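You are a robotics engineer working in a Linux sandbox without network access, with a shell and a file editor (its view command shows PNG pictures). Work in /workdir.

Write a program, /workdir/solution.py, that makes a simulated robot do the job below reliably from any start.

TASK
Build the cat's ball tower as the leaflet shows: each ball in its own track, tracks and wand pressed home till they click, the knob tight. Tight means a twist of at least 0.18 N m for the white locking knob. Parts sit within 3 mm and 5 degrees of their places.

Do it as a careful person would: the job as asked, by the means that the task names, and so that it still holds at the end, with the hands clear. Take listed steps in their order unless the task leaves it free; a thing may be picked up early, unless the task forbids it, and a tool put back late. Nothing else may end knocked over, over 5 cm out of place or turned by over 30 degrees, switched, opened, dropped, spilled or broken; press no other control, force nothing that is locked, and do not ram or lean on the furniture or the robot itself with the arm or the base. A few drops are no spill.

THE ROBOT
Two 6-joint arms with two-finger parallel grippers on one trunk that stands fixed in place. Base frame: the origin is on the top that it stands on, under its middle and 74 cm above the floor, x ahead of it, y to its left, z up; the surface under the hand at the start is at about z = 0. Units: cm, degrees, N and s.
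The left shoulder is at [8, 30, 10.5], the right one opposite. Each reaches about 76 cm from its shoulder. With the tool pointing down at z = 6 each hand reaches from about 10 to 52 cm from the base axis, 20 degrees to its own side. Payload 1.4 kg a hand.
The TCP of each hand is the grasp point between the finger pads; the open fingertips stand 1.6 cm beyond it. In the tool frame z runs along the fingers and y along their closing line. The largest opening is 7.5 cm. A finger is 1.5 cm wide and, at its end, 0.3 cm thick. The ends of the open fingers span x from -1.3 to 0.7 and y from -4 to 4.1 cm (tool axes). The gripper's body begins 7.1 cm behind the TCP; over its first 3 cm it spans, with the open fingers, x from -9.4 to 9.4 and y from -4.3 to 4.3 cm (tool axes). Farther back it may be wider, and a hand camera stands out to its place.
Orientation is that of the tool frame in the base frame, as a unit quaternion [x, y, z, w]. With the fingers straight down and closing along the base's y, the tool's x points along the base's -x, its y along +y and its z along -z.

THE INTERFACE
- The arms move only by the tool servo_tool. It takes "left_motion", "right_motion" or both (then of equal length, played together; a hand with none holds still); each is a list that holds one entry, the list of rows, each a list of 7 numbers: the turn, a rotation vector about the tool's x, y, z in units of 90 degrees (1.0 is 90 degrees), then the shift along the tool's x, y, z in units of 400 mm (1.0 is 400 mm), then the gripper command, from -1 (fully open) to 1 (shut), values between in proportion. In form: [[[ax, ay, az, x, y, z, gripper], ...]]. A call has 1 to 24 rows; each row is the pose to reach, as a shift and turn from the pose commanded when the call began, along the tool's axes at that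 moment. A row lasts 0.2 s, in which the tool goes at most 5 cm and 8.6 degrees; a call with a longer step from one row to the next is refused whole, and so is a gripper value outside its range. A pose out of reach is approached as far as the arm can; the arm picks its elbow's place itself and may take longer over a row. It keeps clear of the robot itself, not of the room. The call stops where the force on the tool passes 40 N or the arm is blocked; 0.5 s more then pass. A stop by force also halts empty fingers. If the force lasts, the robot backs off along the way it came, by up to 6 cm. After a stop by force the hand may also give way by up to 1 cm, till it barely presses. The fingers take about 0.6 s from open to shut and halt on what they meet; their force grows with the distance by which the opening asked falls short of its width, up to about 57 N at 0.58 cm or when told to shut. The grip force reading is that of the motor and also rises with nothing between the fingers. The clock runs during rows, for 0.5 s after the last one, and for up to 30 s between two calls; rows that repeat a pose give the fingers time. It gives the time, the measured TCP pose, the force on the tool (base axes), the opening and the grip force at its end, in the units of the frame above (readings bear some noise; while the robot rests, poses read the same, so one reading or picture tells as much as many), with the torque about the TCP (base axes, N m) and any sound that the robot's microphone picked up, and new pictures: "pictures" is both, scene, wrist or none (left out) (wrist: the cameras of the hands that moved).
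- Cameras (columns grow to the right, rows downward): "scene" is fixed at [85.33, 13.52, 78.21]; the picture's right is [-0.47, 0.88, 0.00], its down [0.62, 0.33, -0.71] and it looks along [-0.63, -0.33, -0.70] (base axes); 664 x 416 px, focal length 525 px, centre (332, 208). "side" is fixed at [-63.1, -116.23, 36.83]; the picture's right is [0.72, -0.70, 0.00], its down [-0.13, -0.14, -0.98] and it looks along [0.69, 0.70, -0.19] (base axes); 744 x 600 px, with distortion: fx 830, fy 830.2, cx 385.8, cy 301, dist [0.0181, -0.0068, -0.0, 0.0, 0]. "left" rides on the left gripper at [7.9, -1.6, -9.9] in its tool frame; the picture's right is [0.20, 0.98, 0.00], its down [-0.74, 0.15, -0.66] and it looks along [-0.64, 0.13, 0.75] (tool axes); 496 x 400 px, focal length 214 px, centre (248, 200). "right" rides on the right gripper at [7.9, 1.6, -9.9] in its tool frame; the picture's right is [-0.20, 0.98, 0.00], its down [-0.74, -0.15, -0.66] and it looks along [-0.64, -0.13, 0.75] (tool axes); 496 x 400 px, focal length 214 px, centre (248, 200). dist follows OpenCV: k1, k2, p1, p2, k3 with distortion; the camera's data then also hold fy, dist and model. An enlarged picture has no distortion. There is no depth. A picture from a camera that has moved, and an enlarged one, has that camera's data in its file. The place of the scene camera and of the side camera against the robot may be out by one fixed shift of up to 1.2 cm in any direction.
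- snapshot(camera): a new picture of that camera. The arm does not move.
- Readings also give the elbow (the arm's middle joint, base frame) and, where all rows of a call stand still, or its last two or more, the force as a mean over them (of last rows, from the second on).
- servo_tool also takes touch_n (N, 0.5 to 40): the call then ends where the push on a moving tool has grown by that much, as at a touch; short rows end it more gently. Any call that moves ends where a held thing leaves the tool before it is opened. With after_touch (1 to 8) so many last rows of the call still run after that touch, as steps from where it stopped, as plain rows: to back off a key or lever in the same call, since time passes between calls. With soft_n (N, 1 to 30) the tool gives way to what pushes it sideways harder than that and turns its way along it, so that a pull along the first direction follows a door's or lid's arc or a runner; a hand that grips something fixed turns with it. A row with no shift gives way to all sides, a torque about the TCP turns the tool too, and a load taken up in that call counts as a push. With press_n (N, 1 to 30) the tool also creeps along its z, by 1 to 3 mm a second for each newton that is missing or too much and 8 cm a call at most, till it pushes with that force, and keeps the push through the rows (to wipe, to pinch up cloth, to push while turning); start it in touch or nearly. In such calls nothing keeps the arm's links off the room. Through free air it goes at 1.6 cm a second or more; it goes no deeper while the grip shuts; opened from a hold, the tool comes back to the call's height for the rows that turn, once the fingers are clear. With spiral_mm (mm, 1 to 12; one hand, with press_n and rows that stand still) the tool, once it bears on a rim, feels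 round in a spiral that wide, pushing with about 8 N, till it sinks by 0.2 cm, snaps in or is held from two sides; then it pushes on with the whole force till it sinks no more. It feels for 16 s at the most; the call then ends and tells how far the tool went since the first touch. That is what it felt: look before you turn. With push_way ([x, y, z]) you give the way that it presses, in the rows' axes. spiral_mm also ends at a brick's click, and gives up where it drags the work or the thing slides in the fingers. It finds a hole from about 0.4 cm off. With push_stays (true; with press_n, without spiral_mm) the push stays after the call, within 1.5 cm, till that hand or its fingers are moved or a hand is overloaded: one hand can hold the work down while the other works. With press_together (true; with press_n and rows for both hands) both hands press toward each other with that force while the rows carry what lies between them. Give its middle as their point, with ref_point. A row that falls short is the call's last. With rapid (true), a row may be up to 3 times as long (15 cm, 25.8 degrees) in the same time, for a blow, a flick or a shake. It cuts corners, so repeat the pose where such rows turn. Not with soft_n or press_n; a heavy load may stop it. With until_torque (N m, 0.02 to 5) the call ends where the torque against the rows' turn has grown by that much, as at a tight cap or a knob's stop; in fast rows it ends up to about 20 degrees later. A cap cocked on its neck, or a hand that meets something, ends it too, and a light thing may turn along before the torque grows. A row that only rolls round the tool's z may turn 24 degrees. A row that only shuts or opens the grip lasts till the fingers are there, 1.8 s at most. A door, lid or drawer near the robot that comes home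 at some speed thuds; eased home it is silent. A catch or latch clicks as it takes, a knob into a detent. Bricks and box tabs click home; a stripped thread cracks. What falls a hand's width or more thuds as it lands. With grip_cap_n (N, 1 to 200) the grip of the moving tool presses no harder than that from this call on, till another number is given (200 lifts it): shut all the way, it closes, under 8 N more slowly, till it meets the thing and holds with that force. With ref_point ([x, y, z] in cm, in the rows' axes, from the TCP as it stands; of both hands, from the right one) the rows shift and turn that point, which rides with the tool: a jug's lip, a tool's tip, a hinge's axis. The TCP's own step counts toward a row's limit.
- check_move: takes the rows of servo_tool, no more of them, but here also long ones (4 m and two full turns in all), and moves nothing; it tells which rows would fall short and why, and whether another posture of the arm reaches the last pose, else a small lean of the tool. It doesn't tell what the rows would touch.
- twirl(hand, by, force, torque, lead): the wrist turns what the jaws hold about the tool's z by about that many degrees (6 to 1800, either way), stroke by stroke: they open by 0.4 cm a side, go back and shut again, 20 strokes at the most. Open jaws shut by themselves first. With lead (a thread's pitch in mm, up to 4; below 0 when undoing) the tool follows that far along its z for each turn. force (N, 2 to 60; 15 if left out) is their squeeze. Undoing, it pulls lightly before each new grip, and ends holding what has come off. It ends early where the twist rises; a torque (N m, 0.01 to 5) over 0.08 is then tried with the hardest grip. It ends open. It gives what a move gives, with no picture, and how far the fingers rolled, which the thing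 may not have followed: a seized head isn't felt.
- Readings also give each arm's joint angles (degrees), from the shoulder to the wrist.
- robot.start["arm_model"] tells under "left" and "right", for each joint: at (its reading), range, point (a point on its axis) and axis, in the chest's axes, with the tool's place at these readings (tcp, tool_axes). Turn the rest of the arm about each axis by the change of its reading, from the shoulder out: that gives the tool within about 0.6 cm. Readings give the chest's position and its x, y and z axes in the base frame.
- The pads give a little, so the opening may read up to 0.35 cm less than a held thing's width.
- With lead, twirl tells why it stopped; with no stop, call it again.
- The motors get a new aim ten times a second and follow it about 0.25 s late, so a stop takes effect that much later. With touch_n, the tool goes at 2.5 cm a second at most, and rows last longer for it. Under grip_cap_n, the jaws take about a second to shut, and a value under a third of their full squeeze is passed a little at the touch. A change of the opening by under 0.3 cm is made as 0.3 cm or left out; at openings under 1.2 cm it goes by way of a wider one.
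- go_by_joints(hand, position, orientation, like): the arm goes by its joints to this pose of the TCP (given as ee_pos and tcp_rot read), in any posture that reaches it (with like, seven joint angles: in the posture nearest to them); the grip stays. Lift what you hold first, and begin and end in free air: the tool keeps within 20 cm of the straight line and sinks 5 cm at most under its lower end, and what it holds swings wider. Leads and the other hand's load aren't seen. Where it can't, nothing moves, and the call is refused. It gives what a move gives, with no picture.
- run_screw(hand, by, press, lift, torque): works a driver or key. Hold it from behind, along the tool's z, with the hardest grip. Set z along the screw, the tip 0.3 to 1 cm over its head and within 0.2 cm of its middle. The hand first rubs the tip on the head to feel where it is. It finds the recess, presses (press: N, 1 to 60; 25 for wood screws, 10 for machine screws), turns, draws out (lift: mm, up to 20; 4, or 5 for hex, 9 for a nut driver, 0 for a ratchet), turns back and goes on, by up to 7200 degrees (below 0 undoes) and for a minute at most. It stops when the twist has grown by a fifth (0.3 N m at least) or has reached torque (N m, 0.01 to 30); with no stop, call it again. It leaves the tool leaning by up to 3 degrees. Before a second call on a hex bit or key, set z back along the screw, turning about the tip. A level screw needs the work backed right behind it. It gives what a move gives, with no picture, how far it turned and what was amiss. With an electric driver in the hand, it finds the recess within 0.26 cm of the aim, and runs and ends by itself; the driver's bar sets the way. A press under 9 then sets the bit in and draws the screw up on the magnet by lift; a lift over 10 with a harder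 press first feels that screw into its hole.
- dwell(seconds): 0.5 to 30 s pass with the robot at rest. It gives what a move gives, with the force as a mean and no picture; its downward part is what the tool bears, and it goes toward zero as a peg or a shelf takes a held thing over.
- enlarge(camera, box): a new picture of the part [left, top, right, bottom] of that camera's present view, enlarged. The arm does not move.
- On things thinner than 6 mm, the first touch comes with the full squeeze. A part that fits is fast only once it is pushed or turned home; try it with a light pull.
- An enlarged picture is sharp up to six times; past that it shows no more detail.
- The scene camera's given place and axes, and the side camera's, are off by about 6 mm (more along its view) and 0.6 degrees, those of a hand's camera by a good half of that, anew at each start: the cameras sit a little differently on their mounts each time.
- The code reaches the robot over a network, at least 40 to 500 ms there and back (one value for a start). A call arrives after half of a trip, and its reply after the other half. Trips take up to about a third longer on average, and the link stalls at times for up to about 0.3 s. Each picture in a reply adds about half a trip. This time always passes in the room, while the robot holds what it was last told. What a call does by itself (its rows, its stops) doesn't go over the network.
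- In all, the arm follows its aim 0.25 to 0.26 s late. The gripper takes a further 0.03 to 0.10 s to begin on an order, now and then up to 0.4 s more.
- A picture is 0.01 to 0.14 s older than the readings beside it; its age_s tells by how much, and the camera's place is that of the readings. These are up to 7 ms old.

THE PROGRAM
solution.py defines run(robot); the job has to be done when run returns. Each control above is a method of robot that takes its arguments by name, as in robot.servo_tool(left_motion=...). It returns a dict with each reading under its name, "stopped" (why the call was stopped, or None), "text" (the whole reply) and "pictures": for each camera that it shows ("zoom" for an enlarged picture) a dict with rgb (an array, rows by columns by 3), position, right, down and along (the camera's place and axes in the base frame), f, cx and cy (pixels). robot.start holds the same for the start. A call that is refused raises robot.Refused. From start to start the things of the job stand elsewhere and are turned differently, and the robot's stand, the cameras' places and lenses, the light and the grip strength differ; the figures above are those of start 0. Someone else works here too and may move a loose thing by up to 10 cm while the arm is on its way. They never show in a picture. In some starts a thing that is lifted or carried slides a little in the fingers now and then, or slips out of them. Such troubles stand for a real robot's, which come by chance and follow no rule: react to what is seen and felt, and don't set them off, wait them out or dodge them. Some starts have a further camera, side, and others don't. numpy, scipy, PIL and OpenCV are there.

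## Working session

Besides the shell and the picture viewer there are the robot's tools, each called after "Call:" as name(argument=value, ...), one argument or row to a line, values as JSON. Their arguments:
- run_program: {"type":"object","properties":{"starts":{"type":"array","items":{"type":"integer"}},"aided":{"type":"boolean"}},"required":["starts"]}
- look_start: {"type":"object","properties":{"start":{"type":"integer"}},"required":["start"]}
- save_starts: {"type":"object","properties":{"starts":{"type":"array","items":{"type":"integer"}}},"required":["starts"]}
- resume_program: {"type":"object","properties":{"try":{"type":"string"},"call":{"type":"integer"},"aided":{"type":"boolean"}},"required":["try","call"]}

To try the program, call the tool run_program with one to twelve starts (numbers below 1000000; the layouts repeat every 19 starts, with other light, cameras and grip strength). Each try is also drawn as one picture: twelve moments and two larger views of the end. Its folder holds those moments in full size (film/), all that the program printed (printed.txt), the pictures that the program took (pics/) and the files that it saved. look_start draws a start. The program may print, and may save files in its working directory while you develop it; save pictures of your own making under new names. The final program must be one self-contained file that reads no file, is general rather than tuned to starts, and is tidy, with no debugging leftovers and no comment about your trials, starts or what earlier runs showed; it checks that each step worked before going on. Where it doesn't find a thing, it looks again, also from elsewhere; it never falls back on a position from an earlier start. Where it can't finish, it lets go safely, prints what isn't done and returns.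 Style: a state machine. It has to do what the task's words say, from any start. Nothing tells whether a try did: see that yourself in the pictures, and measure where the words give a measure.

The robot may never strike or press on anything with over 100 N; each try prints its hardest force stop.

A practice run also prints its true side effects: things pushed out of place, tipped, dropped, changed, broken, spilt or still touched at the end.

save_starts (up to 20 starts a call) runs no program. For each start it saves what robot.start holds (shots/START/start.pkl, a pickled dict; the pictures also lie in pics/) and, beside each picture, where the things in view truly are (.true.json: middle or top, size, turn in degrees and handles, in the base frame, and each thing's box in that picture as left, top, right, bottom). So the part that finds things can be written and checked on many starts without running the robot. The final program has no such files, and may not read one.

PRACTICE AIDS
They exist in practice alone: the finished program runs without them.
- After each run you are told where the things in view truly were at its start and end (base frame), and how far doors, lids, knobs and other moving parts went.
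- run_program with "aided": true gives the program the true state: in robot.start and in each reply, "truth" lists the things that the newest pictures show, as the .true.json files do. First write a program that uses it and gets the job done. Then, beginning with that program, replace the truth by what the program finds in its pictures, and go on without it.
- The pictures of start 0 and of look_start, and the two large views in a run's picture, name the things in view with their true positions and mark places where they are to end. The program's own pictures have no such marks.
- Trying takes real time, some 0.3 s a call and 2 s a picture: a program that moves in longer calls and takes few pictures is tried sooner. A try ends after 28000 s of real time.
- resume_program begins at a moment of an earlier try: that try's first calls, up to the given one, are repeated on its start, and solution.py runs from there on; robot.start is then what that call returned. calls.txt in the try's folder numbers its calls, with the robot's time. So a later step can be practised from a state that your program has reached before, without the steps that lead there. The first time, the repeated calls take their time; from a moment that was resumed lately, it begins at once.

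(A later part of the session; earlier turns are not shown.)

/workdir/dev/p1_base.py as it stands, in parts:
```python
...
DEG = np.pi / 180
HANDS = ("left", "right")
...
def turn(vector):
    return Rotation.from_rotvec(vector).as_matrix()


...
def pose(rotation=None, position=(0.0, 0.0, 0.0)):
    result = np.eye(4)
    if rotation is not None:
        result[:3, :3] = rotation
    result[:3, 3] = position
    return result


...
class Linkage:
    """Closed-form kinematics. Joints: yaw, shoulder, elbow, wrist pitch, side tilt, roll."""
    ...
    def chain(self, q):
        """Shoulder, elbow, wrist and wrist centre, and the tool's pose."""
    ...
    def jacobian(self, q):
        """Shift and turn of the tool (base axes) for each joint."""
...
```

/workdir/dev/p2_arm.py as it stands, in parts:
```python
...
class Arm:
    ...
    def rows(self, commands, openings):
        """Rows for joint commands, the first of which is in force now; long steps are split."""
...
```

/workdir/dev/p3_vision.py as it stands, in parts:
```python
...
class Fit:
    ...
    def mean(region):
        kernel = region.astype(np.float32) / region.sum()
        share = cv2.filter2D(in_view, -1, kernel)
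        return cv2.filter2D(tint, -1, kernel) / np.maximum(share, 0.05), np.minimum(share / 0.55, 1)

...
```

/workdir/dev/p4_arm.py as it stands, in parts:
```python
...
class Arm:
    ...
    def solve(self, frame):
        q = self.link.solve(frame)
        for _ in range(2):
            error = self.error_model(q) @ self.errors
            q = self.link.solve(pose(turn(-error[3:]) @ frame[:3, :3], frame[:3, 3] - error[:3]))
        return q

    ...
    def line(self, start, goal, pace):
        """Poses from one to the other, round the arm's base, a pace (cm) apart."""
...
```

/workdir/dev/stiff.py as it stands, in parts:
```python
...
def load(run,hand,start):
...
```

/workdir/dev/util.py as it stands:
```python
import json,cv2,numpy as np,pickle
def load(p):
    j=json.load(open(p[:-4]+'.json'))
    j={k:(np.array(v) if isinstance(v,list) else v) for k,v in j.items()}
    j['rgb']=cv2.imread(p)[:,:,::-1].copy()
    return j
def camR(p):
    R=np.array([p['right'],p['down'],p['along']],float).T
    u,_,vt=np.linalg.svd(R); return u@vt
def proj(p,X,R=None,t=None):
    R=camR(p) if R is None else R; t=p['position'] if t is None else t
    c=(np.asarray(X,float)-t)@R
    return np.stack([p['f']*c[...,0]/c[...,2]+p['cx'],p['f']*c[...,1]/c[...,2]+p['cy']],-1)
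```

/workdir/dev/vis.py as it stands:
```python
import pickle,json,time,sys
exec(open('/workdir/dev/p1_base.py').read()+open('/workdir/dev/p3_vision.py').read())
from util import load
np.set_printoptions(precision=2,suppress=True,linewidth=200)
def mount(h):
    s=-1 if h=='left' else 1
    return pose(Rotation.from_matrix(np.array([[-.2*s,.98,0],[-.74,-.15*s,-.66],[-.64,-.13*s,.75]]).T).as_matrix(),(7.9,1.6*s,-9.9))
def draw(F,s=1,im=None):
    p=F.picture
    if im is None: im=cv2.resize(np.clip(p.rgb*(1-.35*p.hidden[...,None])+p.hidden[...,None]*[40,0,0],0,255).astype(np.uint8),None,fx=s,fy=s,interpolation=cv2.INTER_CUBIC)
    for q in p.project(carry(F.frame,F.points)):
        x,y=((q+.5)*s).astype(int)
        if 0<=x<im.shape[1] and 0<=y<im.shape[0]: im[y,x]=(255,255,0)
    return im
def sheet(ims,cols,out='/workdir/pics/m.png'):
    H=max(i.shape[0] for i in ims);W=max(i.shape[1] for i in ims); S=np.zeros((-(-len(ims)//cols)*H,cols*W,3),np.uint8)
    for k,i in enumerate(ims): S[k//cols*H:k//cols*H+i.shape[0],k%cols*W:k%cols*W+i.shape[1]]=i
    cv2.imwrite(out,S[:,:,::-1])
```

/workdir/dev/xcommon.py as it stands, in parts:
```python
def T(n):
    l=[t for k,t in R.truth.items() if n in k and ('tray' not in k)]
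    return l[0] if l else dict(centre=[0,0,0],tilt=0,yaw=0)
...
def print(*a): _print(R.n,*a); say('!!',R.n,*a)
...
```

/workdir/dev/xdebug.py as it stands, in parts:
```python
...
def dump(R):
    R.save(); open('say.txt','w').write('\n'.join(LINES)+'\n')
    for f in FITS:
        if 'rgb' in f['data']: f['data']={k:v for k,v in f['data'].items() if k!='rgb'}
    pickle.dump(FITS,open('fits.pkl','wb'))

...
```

```bash
cd /workdir/dev; cat > stl.py <<'E'
from vis import *
exec(open('p4_arm.py').read())
run=sys.argv[1]; L=pickle.load(open(f'../runs/{run}/log.pkl','rb')); ck=pickle.load(open(f'../runs/{run}/check.pkl','rb')); c=pickle.loads(ck[max(ck)])
for n0 in map(int,sys.argv[2:]):
  print(run,n0)
  for e in L:
    if n0-6<=e['n']<=n0+1 and e['name']=='servo_tool':
        h='left' if 'left_motion' in e['args'] else 'right'; link=Linkage(c['start']['arm_model'][h],np.array(c['start']['chest position']))
        r=e['rep']; q=link.solve(pose(Rotation.from_quat(r[h+'_tcp_rot']).as_matrix(),r[h+'_ee_pos'])); rows=e['args'][h+'_motion'][0]
        print(' ',e['n'],e['tag'],len(rows),'cmd',np.array(rows[-1][3:6])*40,np.array(rows[-1][:3])*90,'pos',r[h+'_ee_pos'],'q',np.degrees(q),'F',r[h+'_ft_force'],r['stopped'],' | '.join(l for l in r['text'].split('\n') if not l.startswith(('left_','right_','clock','chest')))[:150])
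E
python stl.py 028_start108 87 237 718; python stl.py 028_start110 98 525;  python stl.py 028_start112 186; python stl.py 028_start109 178
```

```text
028_start108 87
  82 approach 24 cmd [-19.75 -33.3   -2.8 ] [ 10.16 -30.54  34.99] pos [19.87, -22.04, 13.71] q [-75.76  46.31  39.55  62.75   2.17   0.33] F [1.2, -5.5, 2.9] None left joints allow a turn about the tool's z of: [120.0, -120.0]
  83 approach 3 cmd [ 1.48 -0.09  2.45] [-0.05  2.49  0.11] pos [19.96, -22.58, 12.19] q [-75.84  47.75  40.4   60.96   2.28   0.2 ] F [-0.7, -1.3, 3.3] None left joints allow a turn about the tool's z of: [120.0, -120.0]
  85 approach 9 cmd [ 3.14 -1.53  3.69] [0.65 3.67 1.28] pos [18.53, -21.97, 6.53] q [-77.19  47.59  52.41  53.49   2.39   0.11] F [-0.1, 4.6, -0.7] None left joints allow a turn about the tool's z of: [120.0, -120.0]
  86 approach 4 cmd [-1.1  -0.37 -1.36] [ 1.19 -1.17 -0.05] pos [18.59, -22.58, 8.49] q [-77.23  47.58  48.49  55.49   2.3    0.02] F [-0.4, 4.2, 0.2] None left joints allow a turn about the tool's z of: [120.0, -120.0]
  87 approach 7 cmd [-0.37  0.62 -0.41] [-0.82 -1.11  0.23] pos [18.76, -22.53, 8.25] q [-77.06  47.56  49.04  55.04   2.32   0.13] F [0.5, -2.0, 2.1] None left joints allow a turn about the tool's z of: [120.0, -120.0]
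  88 approach 6 cmd [-1.14  0.09 -2.17] [0.   0.57 0.02] pos [18.8, -22.46, 11.29] q [-77.01  49.05  39.46  62.69   2.34   0.17] F [-3.9, 15.3, -6.4] None left joints allow a turn about the tool's z of: [120.0, -120.0]
028_start108 237
  232 approach 24 cmd [-22.31 -30.21  10.92] [ 14.45 -22.48  25.91] pos [27.67, -22.88, 15.22] q [-68.08  44.85  42.61  51.89   1.68  -1.56] F [-1.7, 5.7, -1.7] None left joints allow a turn about the tool's z of: [120.0, -110.0]
  233 approach 5 cmd [ 3.07 -0.03  3.85] [-0.26  6.43  0.24] pos [27.63, -22.88, 9.84] q [-68.07  52.6   37.98  55.91   1.54  -1.56] F [-2.6, 8.2, -3.0] None left joints allow a turn about the tool's z of: [120.0, -120.0]
  235 approach 7 cmd [ 2.53 -0.25  4.03] [0.04 1.67 0.12] pos [27.57, -22.96, 6.28] q [-68.19  52.73  45.45  49.66   1.65  -1.59] F [0.4, 0.6, 2.8] None left joints allow a turn about the tool's z of: [120.0, -120.0]
  236 approach 3 cmd [-0.13 -0.43  0.26] [ 1.21 -0.4  -0.02] pos [27.47, -22.97, 5.4] q [-68.23  53.8   45.17  49.77   1.51  -1.72] F [-3.7, 10.0, -1.4] None left joints allow a turn about the tool's z of: [120.0, -110.0]
  237 approach 7 cmd [-0.12  0.55 -0.83] [-0.78  0.53  0.31] pos [27.56, -22.92, 5.46] q [-68.17  53.72  45.19  49.8    1.63  -1.62] F [-0.6, 2.8, -0.5] None left joints allow a turn about the tool's z of: [120.0, -120.0]
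  238 approach 6 cmd [-1.34  0.02 -2.39] [-0.02  0.55  0.01] pos [27.53, -22.79, 8.85] q [-68.13  55.08  34.95  58.34   1.54  -1.54] F [-5.1, 15.0, -5.0] None left joints allow a turn about the tool's z of: [120.0, -120.0]
028_start108 718
  712 approach 24 cmd [ 19.63 -34.52 -12.91] [ 26.67 -17.49  31.71] pos [36.76, -24.73, 20.15] q [  9.47 -21.69 114.11  41.57   0.21   1.21] F [2.4, 1.9, 2.6] None right joints allow a turn about the tool's z of: [120.0, -120.0]
  713 approach 5 cmd [ 4.03 -0.11  3.62] [ 0.    0.01 -0.  ] pos [37.16, -24.71, 15.05] q [  9.31 -22.61 126.82  28.9    0.42   0.99] F [3.8, 1.7, 3.6] None right joints allow a turn about the tool's z of: [120.0, -120.0]
  715 approach 6 cmd [ 3.06 -0.58  3.06] [1.74 3.16 0.01] pos [37.38, -24.79, 11.31] q [  9.42 -19.78 132.44  22.5   -0.21   1.02] F [-0.1, 0.4, 3.1] None right joints allow a turn about the tool's z of: [120.0, -120.0]
  716 approach 3 cmd [-1.33  0.38 -1.5 ] [-1.55 -3.83  0.05] pos [37.32, -24.75, 12.66] q [  9.35 -22.49 132.62  22.23   0.12   0.88] F [3.7, 1.3, 2.5] None right joints allow a turn about the tool's z of: [120.0, -120.0]
  717 approach 3 cmd [ 1.05 -0.05  0.88] [0.06 3.91 0.09] pos [37.4, -24.77, 11.34] q [  9.29 -19.86 132.51  22.34   0.13   0.9 ] F [-2.7, 0.8, -1.8] None right joints allow a turn about the tool's z of: [120.0, -120.0]
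  718 approach 7 cmd [ 0.33 -0.03  0.45] [0.65 0.31 0.38] pos [37.37, -24.71, 11.31] q [  9.44 -19.89 132.6   22.29   0.07   0.9 ] F [-0.6, -1.1, 2.1] None right joints allow a turn about the tool's z of: [120.0, -120.0]
  719 approach 6 cmd [-2.4   0.1  -2.65] [-0.01 -0.54  0.7 ] pos [37.24, -24.7, 13.34] q [  9.45 -19.77 127.22  28.78   0.1    1.08] F [0.8, -0.4, -4.5] None right joints allow a turn about the tool's z of: [120.0, -120.0]
028_start110 98
  93 approach 6 cmd [1.53 0.84 2.01] [-0.47 -0.24 -0.94] pos [19.4, -19.9, 5.75] q [-74.11  50.16  48.19  61.2   -2.5   -0.75] F [3.6, -11.1, 1.6] None left joints allow a turn about the tool's z of: [120.0, -120.0]
  94 approach 4 cmd [-0.91 -0.06 -1.26] [-0.01 -2.39 -0.06] pos [19.55, -20.26, 7.41] q [-74.03  47.74  49.29  59.68  -2.54  -0.91] F [2.4, -11.9, 2.0] None left joints allow a turn about the tool's z of: [120.0, -120.0]
  96 approach 7 cmd [2.31 0.45 4.9 ] [-0.26  2.09 -0.3 ] pos [19.78, -20.65, 4.34] q [-74.02  48.18  55.55  52.68  -2.16  -0.92] F [0.0, -3.7, 1.9] None left joints allow a turn about the tool's z of: [120.0, -120.0]
  97 approach 4 cmd [ 0.73 -0.19  0.73] [ 1.08  0.84 -0.16] pos [19.57, -20.02, 2.72] q [-73.9   48.26  58.77  50.93  -2.61  -1.06] F [0.1, -4.0, 2.5] None left joints allow a turn about the tool's z of: [120.0, -120.0]
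  98 approach 7 cmd [-0.8  -0.27 -1.18] [-0.32 -1.07  0.94] pos [19.68, -20.19, 3.02] q [-73.86  48.16  58.36  50.93  -2.51  -1.11] F [-2.1, 5.6, -3.0] None left joints allow a turn about the tool's z of: [120.0, -120.0]
  99 approach 9 cmd [-2.92  0.03 -6.35] [0.18 0.05 0.21] pos [20.03, -20.7, 11.7] q [-73.64  51.73  32.36  71.03  -2.6   -0.88] F [-5.0, 12.6, -5.0] None left joints allow a turn about the tool's z of: [120.0, -120.0]
028_start110 525
  519 approach 24 cmd [-21.8  -30.24  12.74] [ 16.89 -24.04  29.1 ] pos [38.65, -19.54, 16.01] q [-55.83  51.27  30.48  54.76  -2.62  -0.71] F [-6.4, 10.4, -5.6] None left joints allow a turn about the tool's z of: [120.0, -120.0]
  520 approach 2 cmd [0. 0. 0.] [0. 0. 0.] pos [38.55, -19.45, 15.91] q [-55.9   51.22  30.63  55.03  -2.44  -0.82] F [-6.9, 10.8, -5.6] None left joints allow a turn about the tool's z of: [120.0, -120.0]
  522 approach 8 cmd [ 2.01 -1.61  4.64] [ 1.37  0.47 -0.34] pos [38.15, -21.39, 12.11] q [-57.17  53.17  35.87  48.19  -2.67  -0.96] F [1.9, -0.8, 3.5] None left joints allow a turn about the tool's z of: [120.0, -120.0]
  523 approach 3 cmd [ 0.09 -0.32  0.14] [0.29 0.08 0.21] pos [37.84, -21.63, 11.46] q [-57.44  53.84  35.86  48.12  -3.04  -0.92] F [-3.9, 7.8, -1.8] None left joints allow a turn about the tool's z of: [120.0, -120.0]
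  524 approach 3 cmd [-1.45  0.27 -1.69] [-1.37 -2.24  0.09] pos [37.86, -21.47, 10.94] q [-57.38  53.58  37.29  47.43  -2.88  -1.01] F [5.8, -7.9, 2.5] None left joints allow a turn about the tool's z of: [120.0, -120.0]
  525 approach 7 cmd [1.42 0.55 1.18] [0.37 2.32 0.07] pos [37.95, -21.46, 10.51] q [-57.31  53.73  37.91  46.87  -2.9   -0.89] F [-4.1, 7.0, -3.5] None left joints allow a turn about the tool's z of: [120.0, -120.0]
  526 approach 6 cmd [-2.63 -0.19 -2.95] [ 0.07 -4.08  0.21] pos [38.01, -21.43, 12.65] q [-57.22  52.03  37.13  47.33  -2.95  -0.97] F [6.2, -11.7, 2.5] None left joints allow a turn about the tool's z of: [120.0, -120.0]
028_start112 186
  180 approach 6 cmd [ 0.77 -0.04  2.69] [-0.06  1.46 -0.01] pos [34.74, 12.36, 6.85] q [55.22 50.27 45.36 64.74  1.42  1.76] F [0.6, 0.6, 3.4] None right joints allow a turn about the tool's z of: [120.0, -120.0]
  181 approach 3 cmd [-0.03 -0.07 -0.56] [ 0.02  0.86 -1.09] pos [34.68, 12.23, 6.55] q [55.2  52.17 42.36 67.29  1.46  1.47] F [-7.8, -11.9, -3.7] None right joints allow a turn about the tool's z of: [120.0, -120.0]
  183 approach 6 cmd [0.44 0.11 1.51] [-0.13 -1.88  1.05] pos [34.22, 11.67, 3.77] q [55.27 51.34 50.03 62.32  1.36  1.77] F [4.6, 6.1, 2.7] None right joints allow a turn about the tool's z of: [120.0, -120.0]
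  184 approach 4 cmd [-0.68  0.06  0.01] [-0.2  -2.05 -0.07] pos [34.24, 11.68, 3.79] q [55.23 50.53 51.51 61.08  1.46  1.7 ] F [7.6, 9.6, 4.8] None right joints allow a turn about the tool's z of: [120.0, -120.0]
  185 approach 3 cmd [-1.57  0.11 -0.63] [-0.15 -3.22 -0.13] pos [35.42, 13.33, 4.18] q [55.23 50.52 51.36 56.41  1.35  1.74] F [3.8, 4.6, -0.6] None right joints allow a turn about the tool's z of: [120.0, -120.0]
  186 approach 7 cmd [ 1.21 -0.63  1.25] [ 0.94  2.73 -0.03] pos [35.42, 13.37, 4.1] q [55.26 50.63 51.35 56.31  1.34  1.76] F [1.1, 1.5, -0.2] None right joints allow a turn about the tool's z of: [120.0, -120.0]
  187 approach 8 cmd [-1.62 -0.06 -4.63] [-0.32  0.85 -0.22] pos [35.41, 13.04, 9.61] q [55.06 52.72 34.85 70.45  1.42  1.52] F [-8.7, -13.3, -6.0] None right joints allow a turn about the tool's z of: [120.0, -120.0]
028_start109 178
  173 approach 24 cmd [-9.19 30.9   9.83] [ -8.33 -10.91 -38.44] pos [34.03, 9.94, 10.5] q [55.39 46.57 43.3  72.4  -1.44  0.33] F [-1.8, -2.9, 1.0] None right joints allow a turn about the tool's z of: [120.0, -120.0]
  174 approach 3 cmd [0.11 0.03 0.88] [-0.01  1.31 -0.04] pos [34.21, 10.23, 8.83] q [55.4  49.29 42.13 72.39 -1.4   0.31] F [-8.5, -11.0, -5.3] None right joints allow a turn about the tool's z of: [120.0, -120.0]
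  176 approach 6 cmd [0.96 0.27 3.86] [-0.2   1.02  1.84] pos [34.25, 10.43, 5.62] q [55.43 49.34 49.35 65.86 -1.36  0.83] F [-3.3, -4.1, -0.1] None right joints allow a turn about the tool's z of: [120.0, -120.0]
  177 approach 3 cmd [-1.18  0.08 -0.75] [-0.23 -2.42  0.21] pos [34.69, 11.04, 6.24] q [55.39 49.82 47.24 65.89 -1.32  1.02] F [-7.4, -11.7, -3.1] None right joints allow a turn about the tool's z of: [120.0, -120.0]
  178 approach 7 cmd [-0.04 -0.53 -0.71] [ 0.93 -0.   -0.49] pos [34.77, 11.02, 6.29] q [55.32 49.79 47.19 65.86 -1.35  0.94] F [1.6, 2.9, 2.1] None right joints allow a turn about the tool's z of: [120.0, -120.0]
  179 approach 6 cmd [-0.72 -0.05 -2.53] [ 0.01  0.64 -0.01] pos [34.76, 10.98, 9.51] q [55.29 51.73 36.22 74.48 -1.3   0.92] F [-8.2, -12.3, -5.5] None right joints allow a turn about the tool's z of: [120.0, -120.0]
```

```bash
cd /workdir/dev; cat bands.py; echo ------; cat lag.py; echo ------; cat stiff.py
```

```text
from stiff import *
import glob,os
for run in sorted(os.listdir('../runs')):
  if not os.path.exists(f'../runs/{run}/log.pkl'): continue
  st=int(run.split('start')[1])%19
  for hand in HANDS:
    try: L,o=load(run,hand,st)
    except Exception as e: print(run,hand,e); continue
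    B=[[] for _ in range(6)]
    for a,b,c in zip(o,o[1:],o[2:]):
        if a['seg']!=c['seg']: continue
        d1,d2=(b['q']-a['q'])/DEG,(c['q']-b['q'])/DEG
        if np.abs(d2).max()>8: continue
        for j in range(6):
            if d1[j]*d2[j]<0 and min(abs(d1[j]),abs(d2[j]))>0.25: B[j].append((c['lag'][j]-b['lag'][j])/DEG*np.sign(d2[j])/2)
    if sum(map(len,B))>8: print(run,hand,' | '.join('%.2f±%.2f(%d)'%(np.median(b),1.48*np.median(np.abs(b-np.median(b))),len(b)) if b else '-' for b in B))
------
from p1_base import *
import pickle
np.set_printoptions(precision=2,suppress=True,linewidth=200)
st=pickle.load(open('../shots/18/start.pkl','rb'))
L=Linkage(st['arm_model']['right'],np.array(st['chest position']))
for run in('004_start18','004_start37'):
    log=pickle.load(open(f'../runs/{run}/log.pkl','rb'))
    E=[];T=[]
    for l in log:
        if l['name'] not in('servo_tool','dwell'): continue
        s=l['state']; P=pose(Rotation.from_quat(s['right_tcp_rot']).as_matrix(),s['right_ee_pos'])
        q=L.solve(P); c=L.solve(l['cmd']['right']); J=L.jacobian(q)
        tau=J.T@np.r_[np.array(s['right_ft_force'])/100,s['right_moment']]
        E.append(np.degrees(c-q));T.append(tau)
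        if run=='004_start18': print(l['n'],l['name'],l['tag'],E[-1],tau)
    E=np.array(E);T=np.array(T)
    for j in range(6):
        k=np.polyfit(T[:,j],E[:,j],1); print(run,j,k,'kp',-1/np.radians(k[0]),'res',np.std(E[:,j]-np.polyval(k,T[:,j])),'std',E[:,j].std())
print(log[5]['rep']['text'])
------
import sys,pickle
exec(open('p1_base.py').read())
np.set_printoptions(precision=2,suppress=True,linewidth=200)
def load(run,hand,start):
    st=pickle.load(open(f'../shots/{start}/start.pkl','rb'))
    L=Linkage(st['arm_model'][hand],np.array(st['chest position']))
    log=pickle.load(open(f'../runs/{run}/log.pkl','rb'))
    out=[];cmd=None;seg=0
    for e in log:
        if e['name']!='servo_tool' or f'{hand}_motion' not in e['args']: continue
        r=e['rep']; P=pose(Rotation.from_quat(r[hand+'_tcp_rot']).as_matrix(),r[hand+'_ee_pos']); q=L.solve(P)
        row=np.array(e['args'][hand+'_motion'][0][-1])
        if cmd is None or r['stopped'] or 'press_n' in e['args']:
            cmd=P.copy(); seg+=1
        else: cmd=cmd@pose(turn(row[:3]*90*DEG),row[3:6]*40)
        Jm=L.jacobian(q); tau=Jm[:3].T@np.array(r[hand+'_ft_force'])/100+Jm[3:].T@np.array(r[hand+'_moment'])
        out.append(dict(n=e['n'],seg=seg,q=q,lag=L.solve(cmd)-q,tau=tau,tag=e['tag'],raw=np.array(r[hand+'_joint angles']),press='press_n' in e['args']))
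    return L,out
if __name__=='__main__':
    L,o=load(sys.argv[1],sys.argv[2],sys.argv[3])
    pq=o[0]['q']
    for d in o[int(sys.argv[4]):int(sys.argv[5])]:
        print(d['n'],d['seg'],'dq',(d['q']-pq)/DEG,'lag',d['lag']/DEG,'tau',d['tau']); pq=d['q']
```

```bash
cd /workdir/dev; cat > fric.py <<'E'
from vis import *
import glob
def data(run):
    L=pickle.load(open(f'../runs/{run}/log.pkl','rb')); ck=pickle.load(open(f'../runs/{run}/check.pkl','rb')); c=pickle.loads(ck[max(ck)]); out={}
    for h in HANDS:
        link=Linkage(c['start']['arm_model'][h],np.array(c['start']['chest position'])); st=c['start']
        cmd=pose(Rotation.from_quat(st[h+'_tcp_rot']).as_matrix(),st[h+'_ee_pos']); O=[]; seg=0; qprev=link.solve(cmd)
        for e in L:
            if e['name']!='servo_tool' or f'{h}_motion' not in e['args']: continue
            r=e['rep']; P=pose(Rotation.from_quat(r[h+'_tcp_rot']).as_matrix(),r[h+'_ee_pos']); q=link.solve(P)
            rows=np.array(e['args'][h+'_motion'][0]); cs=[link.solve(cmd)]+[link.solve(cmd@pose(turn(x[:3]*90*DEG),x[3:6]*40)) for x in rows]
            cmd=cmd@pose(turn(rows[-1][:3]*90*DEG),rows[-1][3:6]*40)
            if r['stopped'] or 'out of reach' in r['text']: cmd=P.copy(); seg+=1
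            Jm=link.jacobian(q); tau=Jm[:3].T@np.array(r[h+'_ft_force'])/100+Jm[3:].T@np.array(r[h+'_moment'])
            O.append(dict(n=e['n'],seg=seg,q=q,q0=qprev,cs=np.array(cs),lag=link.solve(cmd)-q,tau=tau,tag=e['tag'],pts=link.chain(q)[0],P=P,still=len(rows)>1 and np.allclose(rows[-1],rows[-2]))); qprev=q
        out[h]=(link,O)
    return out
if __name__=='__main__':
    import os
    D={r:data(r) for r in sorted(os.listdir('../runs')) if r[:3] in('022','024','028')}
    pickle.dump({r:{h:v[1] for h,v in d.items()} for r,d in D.items()},open('fric.pkl','wb'))
    import matplotlib; matplotlib.use('Agg'); import matplotlib.pyplot as plt
E
python fric.py; python -c "import matplotlib; print(matplotlib.__version__)"
```

```text
Traceback (most recent call last):
  File "/workdir/dev/fric.py", line 22, in <module>
    import matplotlib; matplotlib.use('Agg'); import matplotlib.pyplot as plt
    ^^^^^^^^^^^^^^^^^
ModuleNotFoundError: No module named 'matplotlib'
Traceback (most recent call last):
  File "<string>", line 1, in <module>
    import matplotlib; print(matplotlib.__version__)
    ^^^^^^^^^^^^^^^^^
ModuleNotFoundError: No module named 'matplotlib'
```

```bash
cd /workdir/dev; cat > fric2.py <<'E'
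from vis import *
D=pickle.load(open('fric.pkl','rb'))
def load(o):
    p=o['pts']; P=o['P']; out=np.array([np.cos(o['q'][0]),np.sin(o['q'][0]),0]); hand=p[3]+P[:3,2]*6
    masses=[((p[0]+p[1])/2,.8,1),((p[1]+p[2])/2,.6,2),((p[2]+p[3])/2,.3,3),(hand,.9,4)]
    return np.array([0]+[sum(m*9.81*((x-p[j-1])@out)/100 for x,m,k in masses if k>=j) for j in(1,2,3)]+[0,0])
FREE=('survey','search','choose','approach','carry_over','align','grasp','finish','release')
def rows(O,j):
    out=[]
    for o in O:
        d=np.diff(o['cs'][:,j]); nz=np.nonzero(np.abs(d)>1e-4)[0]
        if not len(nz) or o['tag'] not in FREE or not o['still']: continue
        s=np.sign(d[nz[-1]]); mv=(o['q'][j]-o['q0'][j])/DEG
        if not (np.sign(d[nz])==s).all() or mv*s<.4: continue
        out.append((s,o['lag'][j]/DEG,o['tau'][j],load(o)[j],o['seg'],abs(mv),o['n'],abs(d[nz[-1]])/DEG))
    return np.array(out)
def plot(im,x0,y0,x,y,c,xr,yr,W=300,H=200):
    cv2.rectangle(im,(x0,y0),(x0+W,y0+H),(0,0,0),1); z=y0+int(H*(yr[1])/(yr[1]-yr[0])); cv2.line(im,(x0,z),(x0+W,z),(180,180,180))
    for a,b,k in zip(x,y,c): cv2.circle(im,(x0+int(W*(a-xr[0])/(xr[1]-xr[0])),y0+int(H*(yr[1]-np.clip(b,*yr))/(yr[1]-yr[0]))),2,(0,0,255) if k>0 else (255,0,0),-1)
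if __name__=='__main__':
    im=np.full((6*200,6*300,3),255,np.uint8)
    for i,(r,h) in enumerate([('028_start108','left'),('028_start108','right'),('028_start110','left'),('028_start112','right'),('028_start109','right'),('028_start114','left')]):
        for k,j in enumerate((1,2,3)):
            A=rows(D[r][h],j); xr=[(-1,10),(-1,6),(-1,2)][k]
            plot(im,k*600,i*200,A[:,3],A[:,1],A[:,0],xr,(-3,3)); plot(im,k*600+300,i*200,A[:,3],-A[:,2]/[80,80,10][k]/DEG,A[:,0],xr,(-3,3))
    cv2.imwrite('/tmp/m.png',im)
E
python fric2.py
```

```text
(no output)
```

View /tmp/m.png

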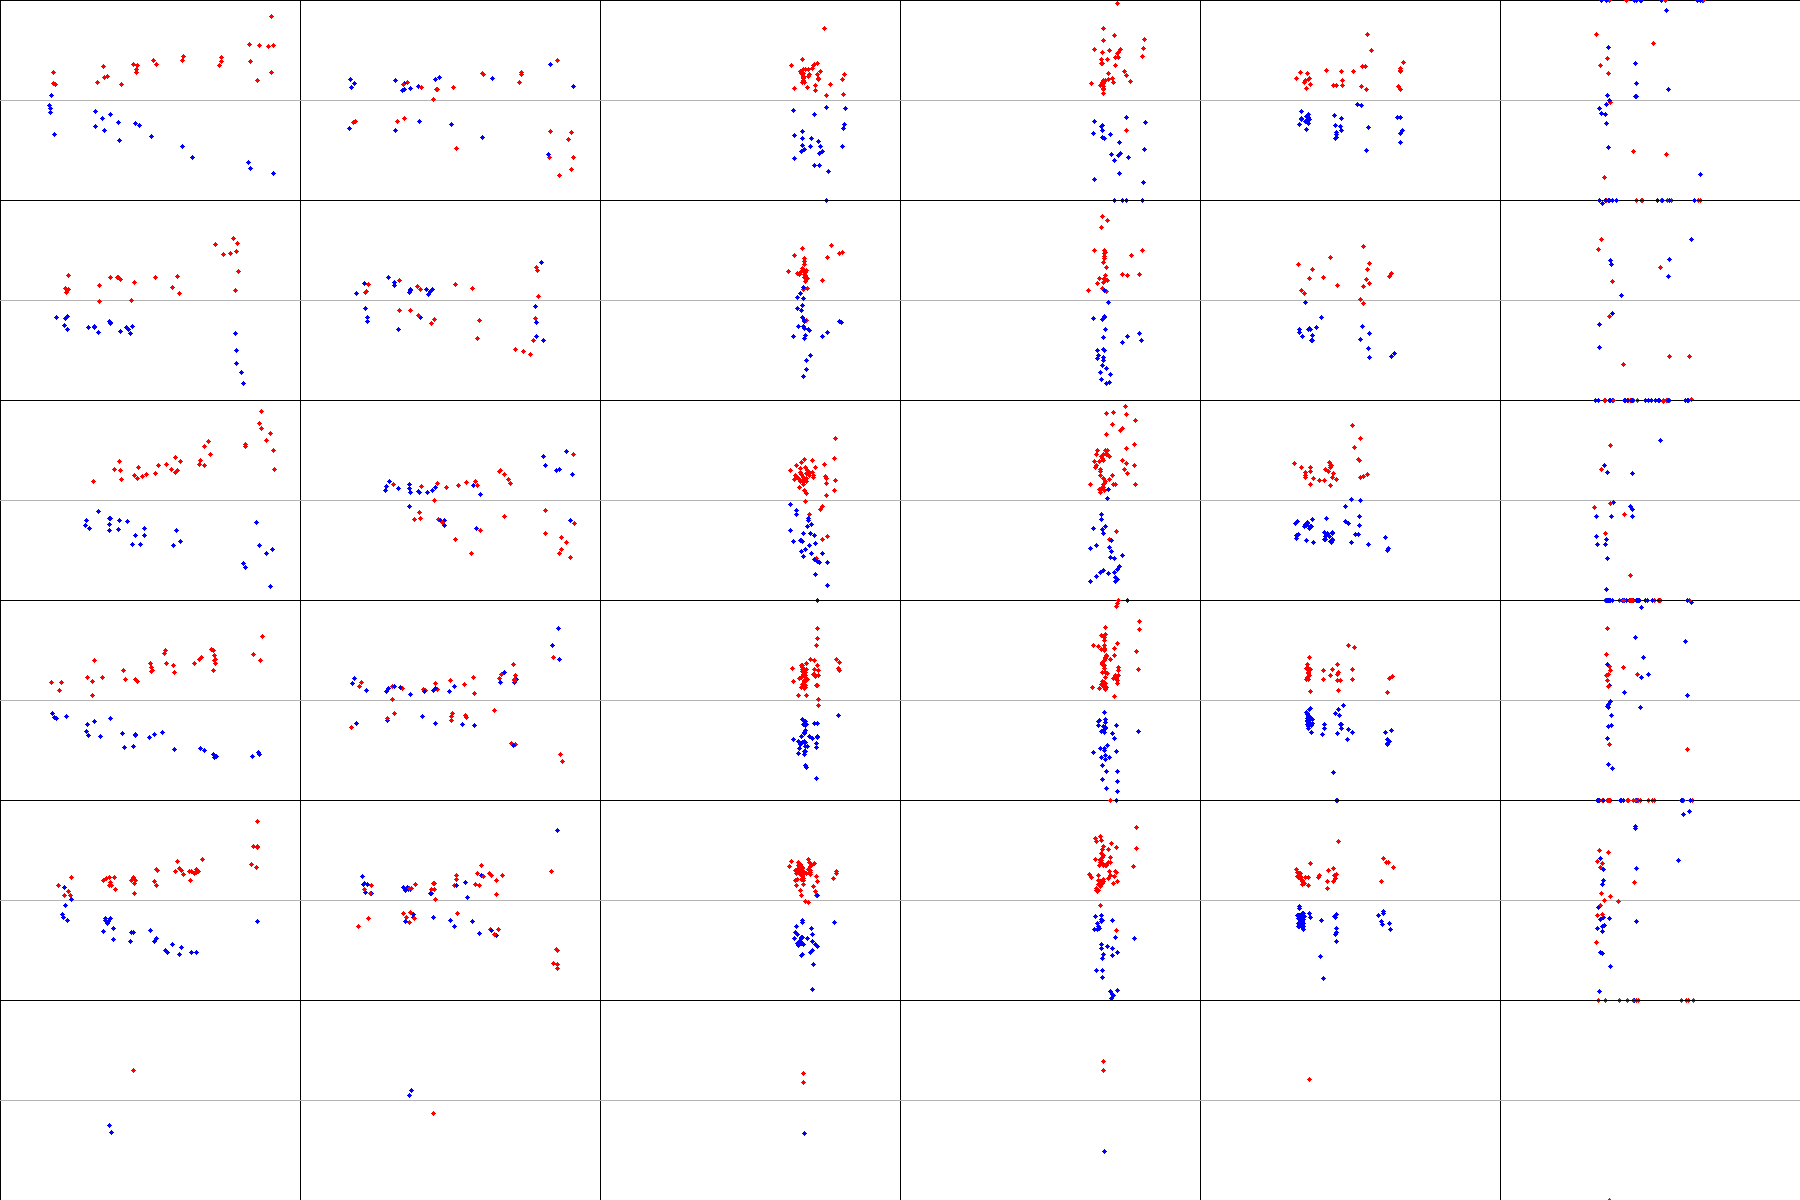

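```bash
cd /workdir/dev; cat > fric3.py <<'E'
from fric2 import *
for j in range(6):
    res=[];co=[]
    for r in D:
        for h in HANDS:
            A=rows(D[r][h],j)
            if len(A)<30: continue
            A=A[A[:,4]==0]
            if len(A)<25: continue
            X=np.c_[np.ones(len(A)),A[:,3]-A[:,3].mean(),A[:,0],A[:,0]*A[:,3]] if j in(1,2,3) else np.c_[np.ones(len(A)),A[:,0]]
            if j==2: X=X[:,[0,2]]
            w=np.ones(len(A))
            for _ in range(5):
                c=np.linalg.lstsq(X*w[:,None],A[:,1]*w,rcond=None)[0]; e=A[:,1]-X@c; w=1/np.sqrt(1+(e/.3)**2)
            co.append(c); res.append(np.c_[e,A])
    co=np.array(co); R=np.vstack(res)
    print(j,len(co),'coef med',np.median(co,0),'sd',co.std(0),'res',np.percentile(abs(R[:,0]),[50,80,95]))
    for lo,hi in((.4,1),(1,2),(2,4),(4,8),(8,20),(20,200)):
        m=(R[:,6]>=lo)&(R[:,6]<hi); print('    move',lo,hi,m.sum(),'signed res %.2f sd %.2f'%(np.median(R[m,0]*R[m,1]),1.48*np.median(abs(R[m,0]*R[m,1]-np.median(R[m,0]*R[m,1])))) if m.any() else '')
    if j==1:
        for lo in range(-1,10):
            m=(R[:,4]>=lo)&(R[:,4]<lo+1)
            if m.sum()>5: print('   load',lo,m.sum(),'up %.2f down %.2f'%(np.median(R[m&(R[:,1]>0),2]),np.median(R[m&(R[:,1]<0),2])),'sd %.2f'%(1.48*np.median(abs(R[m,0]))))
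    if j==3:
        for lo in np.arange(-.4,1.2,.2):
            m=(R[:,4]>=lo)&(R[:,4]<lo+.2)
            if m.sum()>15: print('   load %.1f'%lo,m.sum(),'up %.2f down %.2f'%(np.median(R[m&(R[:,1]>0),2]),np.median(R[m&(R[:,1]<0),2])),'sd %.2f'%(1.48*np.median(abs(R[m,0]))))
E
python fric3.py 2>&1 | grep -v Warn
```

```text
0 17 coef med [0.01 0.37] sd [0.06 0.07] res [0.13 0.28 0.46]
    move 0.4 1 187 signed res 0.03 sd 0.15
    move 1 2 77 signed res 0.06 sd 0.18
    move 2 4 31 signed res 0.05 sd 0.19
    move 4 8 30 signed res 0.01 sd 0.19
    move 8 20 94 signed res -0.05 sd 0.20
    move 20 200 311 signed res -0.03 sd 0.22
1 32 coef med [-0.17 -0.03  0.17  0.18] sd [0.06 0.03 0.11 0.02] res [0.14 0.29 0.51]
    move 0.4 1 508 signed res 0.02 sd 0.21
    move 1 2 426 signed res 0.01 sd 0.19
    move 2 4 294 signed res 0.01 sd 0.19
    move 4 8 156 signed res -0.01 sd 0.22
    move 8 20 228 signed res -0.06 sd 0.24
    move 20 200 143 signed res -0.04 sd 0.28
   load 0 75 up 0.21 down -0.26 sd 0.14
   load 1 161 up 0.40 down -0.52 sd 0.20
   load 2 215 up 0.58 down -0.81 sd 0.20
   load 3 424 up 0.68 down -0.99 sd 0.21
   load 4 214 up 0.86 down -1.16 sd 0.19
   load 5 218 up 1.04 down -1.42 sd 0.23
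   load 6 212 up 1.17 down -1.64 sd 0.24
   load 7 82 up 1.25 down -1.84 sd 0.27
   load 8 141 up 1.60 down -1.99 sd 0.29
   load 9 10 up 2.22 down -1.98 sd 0.41
2 35 coef med [-0.21  0.96] sd [0.14 0.09] res [0.2  0.45 0.91]
    move 0.4 1 473 signed res -0.04 sd 0.28
    move 1 2 301 signed res -0.05 sd 0.31
    move 2 4 277 signed res 0.02 sd 0.31
    move 4 8 569 signed res 0.02 sd 0.29
    move 8 20 530 signed res 0.02 sd 0.29
    move 20 200 189 signed res 0.01 sd 0.39
3 32 coef med [ 0.01 -0.06  0.74  0.31] sd [0.11 0.29 0.1  0.16] res [0.16 0.31 0.57]
    move 0.4 1 514 signed res -0.04 sd 0.22
    move 1 2 270 signed res -0.02 sd 0.23
    move 2 4 164 signed res -0.05 sd 0.24
    move 4 8 612 signed res 0.03 sd 0.26
    move 8 20 403 signed res 0.03 sd 0.18
    move 20 200 48 signed res 0.02 sd 0.24
   load -0.2 174 up 0.75 down -0.71 sd 0.19
   load 0.0 829 up 0.75 down -0.67 sd 0.20
   load 0.2 428 up 0.81 down -0.86 sd 0.25
   load 0.4 242 up 0.93 down -0.89 sd 0.33
   load 0.6 122 up 0.83 down -0.94 sd 0.32
   load 0.8 206 up 0.96 down -1.06 sd 0.20
4 2 coef med [0.03 0.6 ] sd [0.03 0.04] res [0.18 0.4  1.3 ]
    move 0.4 1 59 signed res -0.01 sd 0.33
    move 1 2 17 signed res -0.01 sd 0.17
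    move 2 4 3 signed res 0.12 sd 0.12
    move 4 8 0 
    move 8 20 0 
    move 20 200 0 
5 5 coef med [-0.07  0.62] sd [0.07 0.06] res [0.16 0.34 0.98]
    move 0.4 1 130 signed res -0.02 sd 0.22
    move 1 2 51 signed res -0.05 sd 0.27
    move 2 4 18 signed res 0.01 sd 0.29
    move 4 8 1 signed res -0.06 sd 0.00
    move 8 20 4 signed res 0.04 sd 0.08
    move 20 200 39 signed res 0.16 sd 0.37
```

```bash
cd /workdir/dev; cat > fric4.py <<'E'
from fric2 import *
def model(j,A):
    band=[.37,.17+.18*A[:,3],.17+.2*A[:,3],.74+.31*A[:,3],.6,.62][j]; bias=[0,-.04*A[:,3],-.05*A[:,3],0,0,0][j]
    return A[:,1]-bias-A[:,0]*band
for j in range(6):
    P=[]
    for r in D:
        for h in HANDS:
            O=D[r][h]; A=rows(O,j)
            if len(A)<10: continue
            e=model(j,A); idx={o['n']:k for k,o in enumerate(O)}
            for k in range(1,len(A)):
                if idx[A[k,6]]-idx[A[k-1,6]]==1 and A[k,4]==A[k-1,4]==0 and abs(e[k])<1 and abs(e[k-1])<1: P.append((e[k-1],e[k],A[k,0]*A[k-1,0],A[k,5],A[k,0]))
    P=np.array(P)
    for s in(1,-1):
        for lo,hi in((.4,1),(1,2.5),(2.5,6),(6,100)):
            m=(P[:,2]==s)&(P[:,3]>=lo)&(P[:,3]<hi)
            if m.sum()>15: print(j,'same' if s>0 else 'rev ',lo,hi,m.sum(),'corr %.2f sd %.2f  sd(diff) %.2f signed mean %.2f'%(np.corrcoef(P[m,0],P[m,1])[0,1],P[m,1].std(),(P[m,1]-P[m,0]).std(),(P[m,1]*P[m,4]).mean()))
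E
python fric4.py 2>&1 | grep -v Warn
```

```text
0 same 0.4 1 90 corr 0.58 sd 0.19  sd(diff) 0.20 signed mean 0.06
0 same 1 2.5 23 corr 0.50 sd 0.22  sd(diff) 0.28 signed mean -0.06
0 same 6 100 171 corr 0.25 sd 0.26  sd(diff) 0.32 signed mean -0.04
0 rev  0.4 1 61 corr 0.32 sd 0.21  sd(diff) 0.26 signed mean 0.02
0 rev  1 2.5 44 corr 0.26 sd 0.21  sd(diff) 0.28 signed mean 0.07
0 rev  6 100 76 corr -0.07 sd 0.22  sd(diff) 0.33 signed mean -0.10
1 same 0.4 1 140 corr 0.38 sd 0.24  sd(diff) 0.28 signed mean 0.01
1 same 1 2.5 120 corr 0.26 sd 0.29  sd(diff) 0.33 signed mean 0.04
1 same 2.5 6 57 corr 0.36 sd 0.25  sd(diff) 0.33 signed mean 0.07
1 same 6 100 79 corr 0.18 sd 0.31  sd(diff) 0.36 signed mean 0.01
1 rev  0.4 1 109 corr 0.25 sd 0.21  sd(diff) 0.28 signed mean 0.04
1 rev  1 2.5 131 corr 0.24 sd 0.24  sd(diff) 0.32 signed mean -0.01
1 rev  2.5 6 64 corr 0.04 sd 0.24  sd(diff) 0.34 signed mean 0.07
1 rev  6 100 54 corr -0.22 sd 0.24  sd(diff) 0.42 signed mean 0.03
2 same 0.4 1 201 corr 0.57 sd 0.29  sd(diff) 0.27 signed mean -0.00
2 same 1 2.5 100 corr 0.27 sd 0.32  sd(diff) 0.43 signed mean -0.05
2 same 2.5 6 111 corr 0.29 sd 0.32  sd(diff) 0.39 signed mean 0.08
2 same 6 100 228 corr 0.26 sd 0.30  sd(diff) 0.35 signed mean 0.04
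2 rev  0.4 1 125 corr 0.65 sd 0.34  sd(diff) 0.29 signed mean -0.02
2 rev  1 2.5 74 corr 0.01 sd 0.40  sd(diff) 0.59 signed mean -0.15
2 rev  2.5 6 21 corr -0.09 sd 0.41  sd(diff) 0.62 signed mean -0.08
2 rev  6 100 91 corr 0.15 sd 0.34  sd(diff) 0.50 signed mean -0.02
3 same 0.4 1 202 corr 0.57 sd 0.29  sd(diff) 0.26 signed mean -0.05
3 same 1 2.5 64 corr 0.46 sd 0.29  sd(diff) 0.34 signed mean -0.10
3 same 2.5 6 44 corr 0.66 sd 0.31  sd(diff) 0.25 signed mean 0.05
3 same 6 100 182 corr 0.32 sd 0.27  sd(diff) 0.31 signed mean 0.04
3 rev  0.4 1 159 corr 0.24 sd 0.31  sd(diff) 0.38 signed mean -0.10
3 rev  1 2.5 91 corr -0.03 sd 0.33  sd(diff) 0.51 signed mean -0.10
3 rev  2.5 6 26 corr -0.32 sd 0.35  sd(diff) 0.55 signed mean -0.06
3 rev  6 100 55 corr 0.04 sd 0.31  sd(diff) 0.48 signed mean 0.02
4 same 0.4 1 47 corr 0.38 sd 0.26  sd(diff) 0.31 signed mean 0.08
4 same 1 2.5 19 corr 0.41 sd 0.19  sd(diff) 0.29 signed mean 0.28
4 rev  0.4 1 57 corr 0.34 sd 0.22  sd(diff) 0.26 signed mean 0.03
5 same 0.4 1 37 corr 0.38 sd 0.30  sd(diff) 0.31 signed mean -0.04
5 same 1 2.5 19 corr 0.23 sd 0.26  sd(diff) 0.36 signed mean 0.11
5 rev  0.4 1 72 corr 0.40 sd 0.24  sd(diff) 0.31 signed mean -0.01
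5 rev  1 2.5 24 corr -0.23 sd 0.33  sd(diff) 0.66 signed mean -0.17
```

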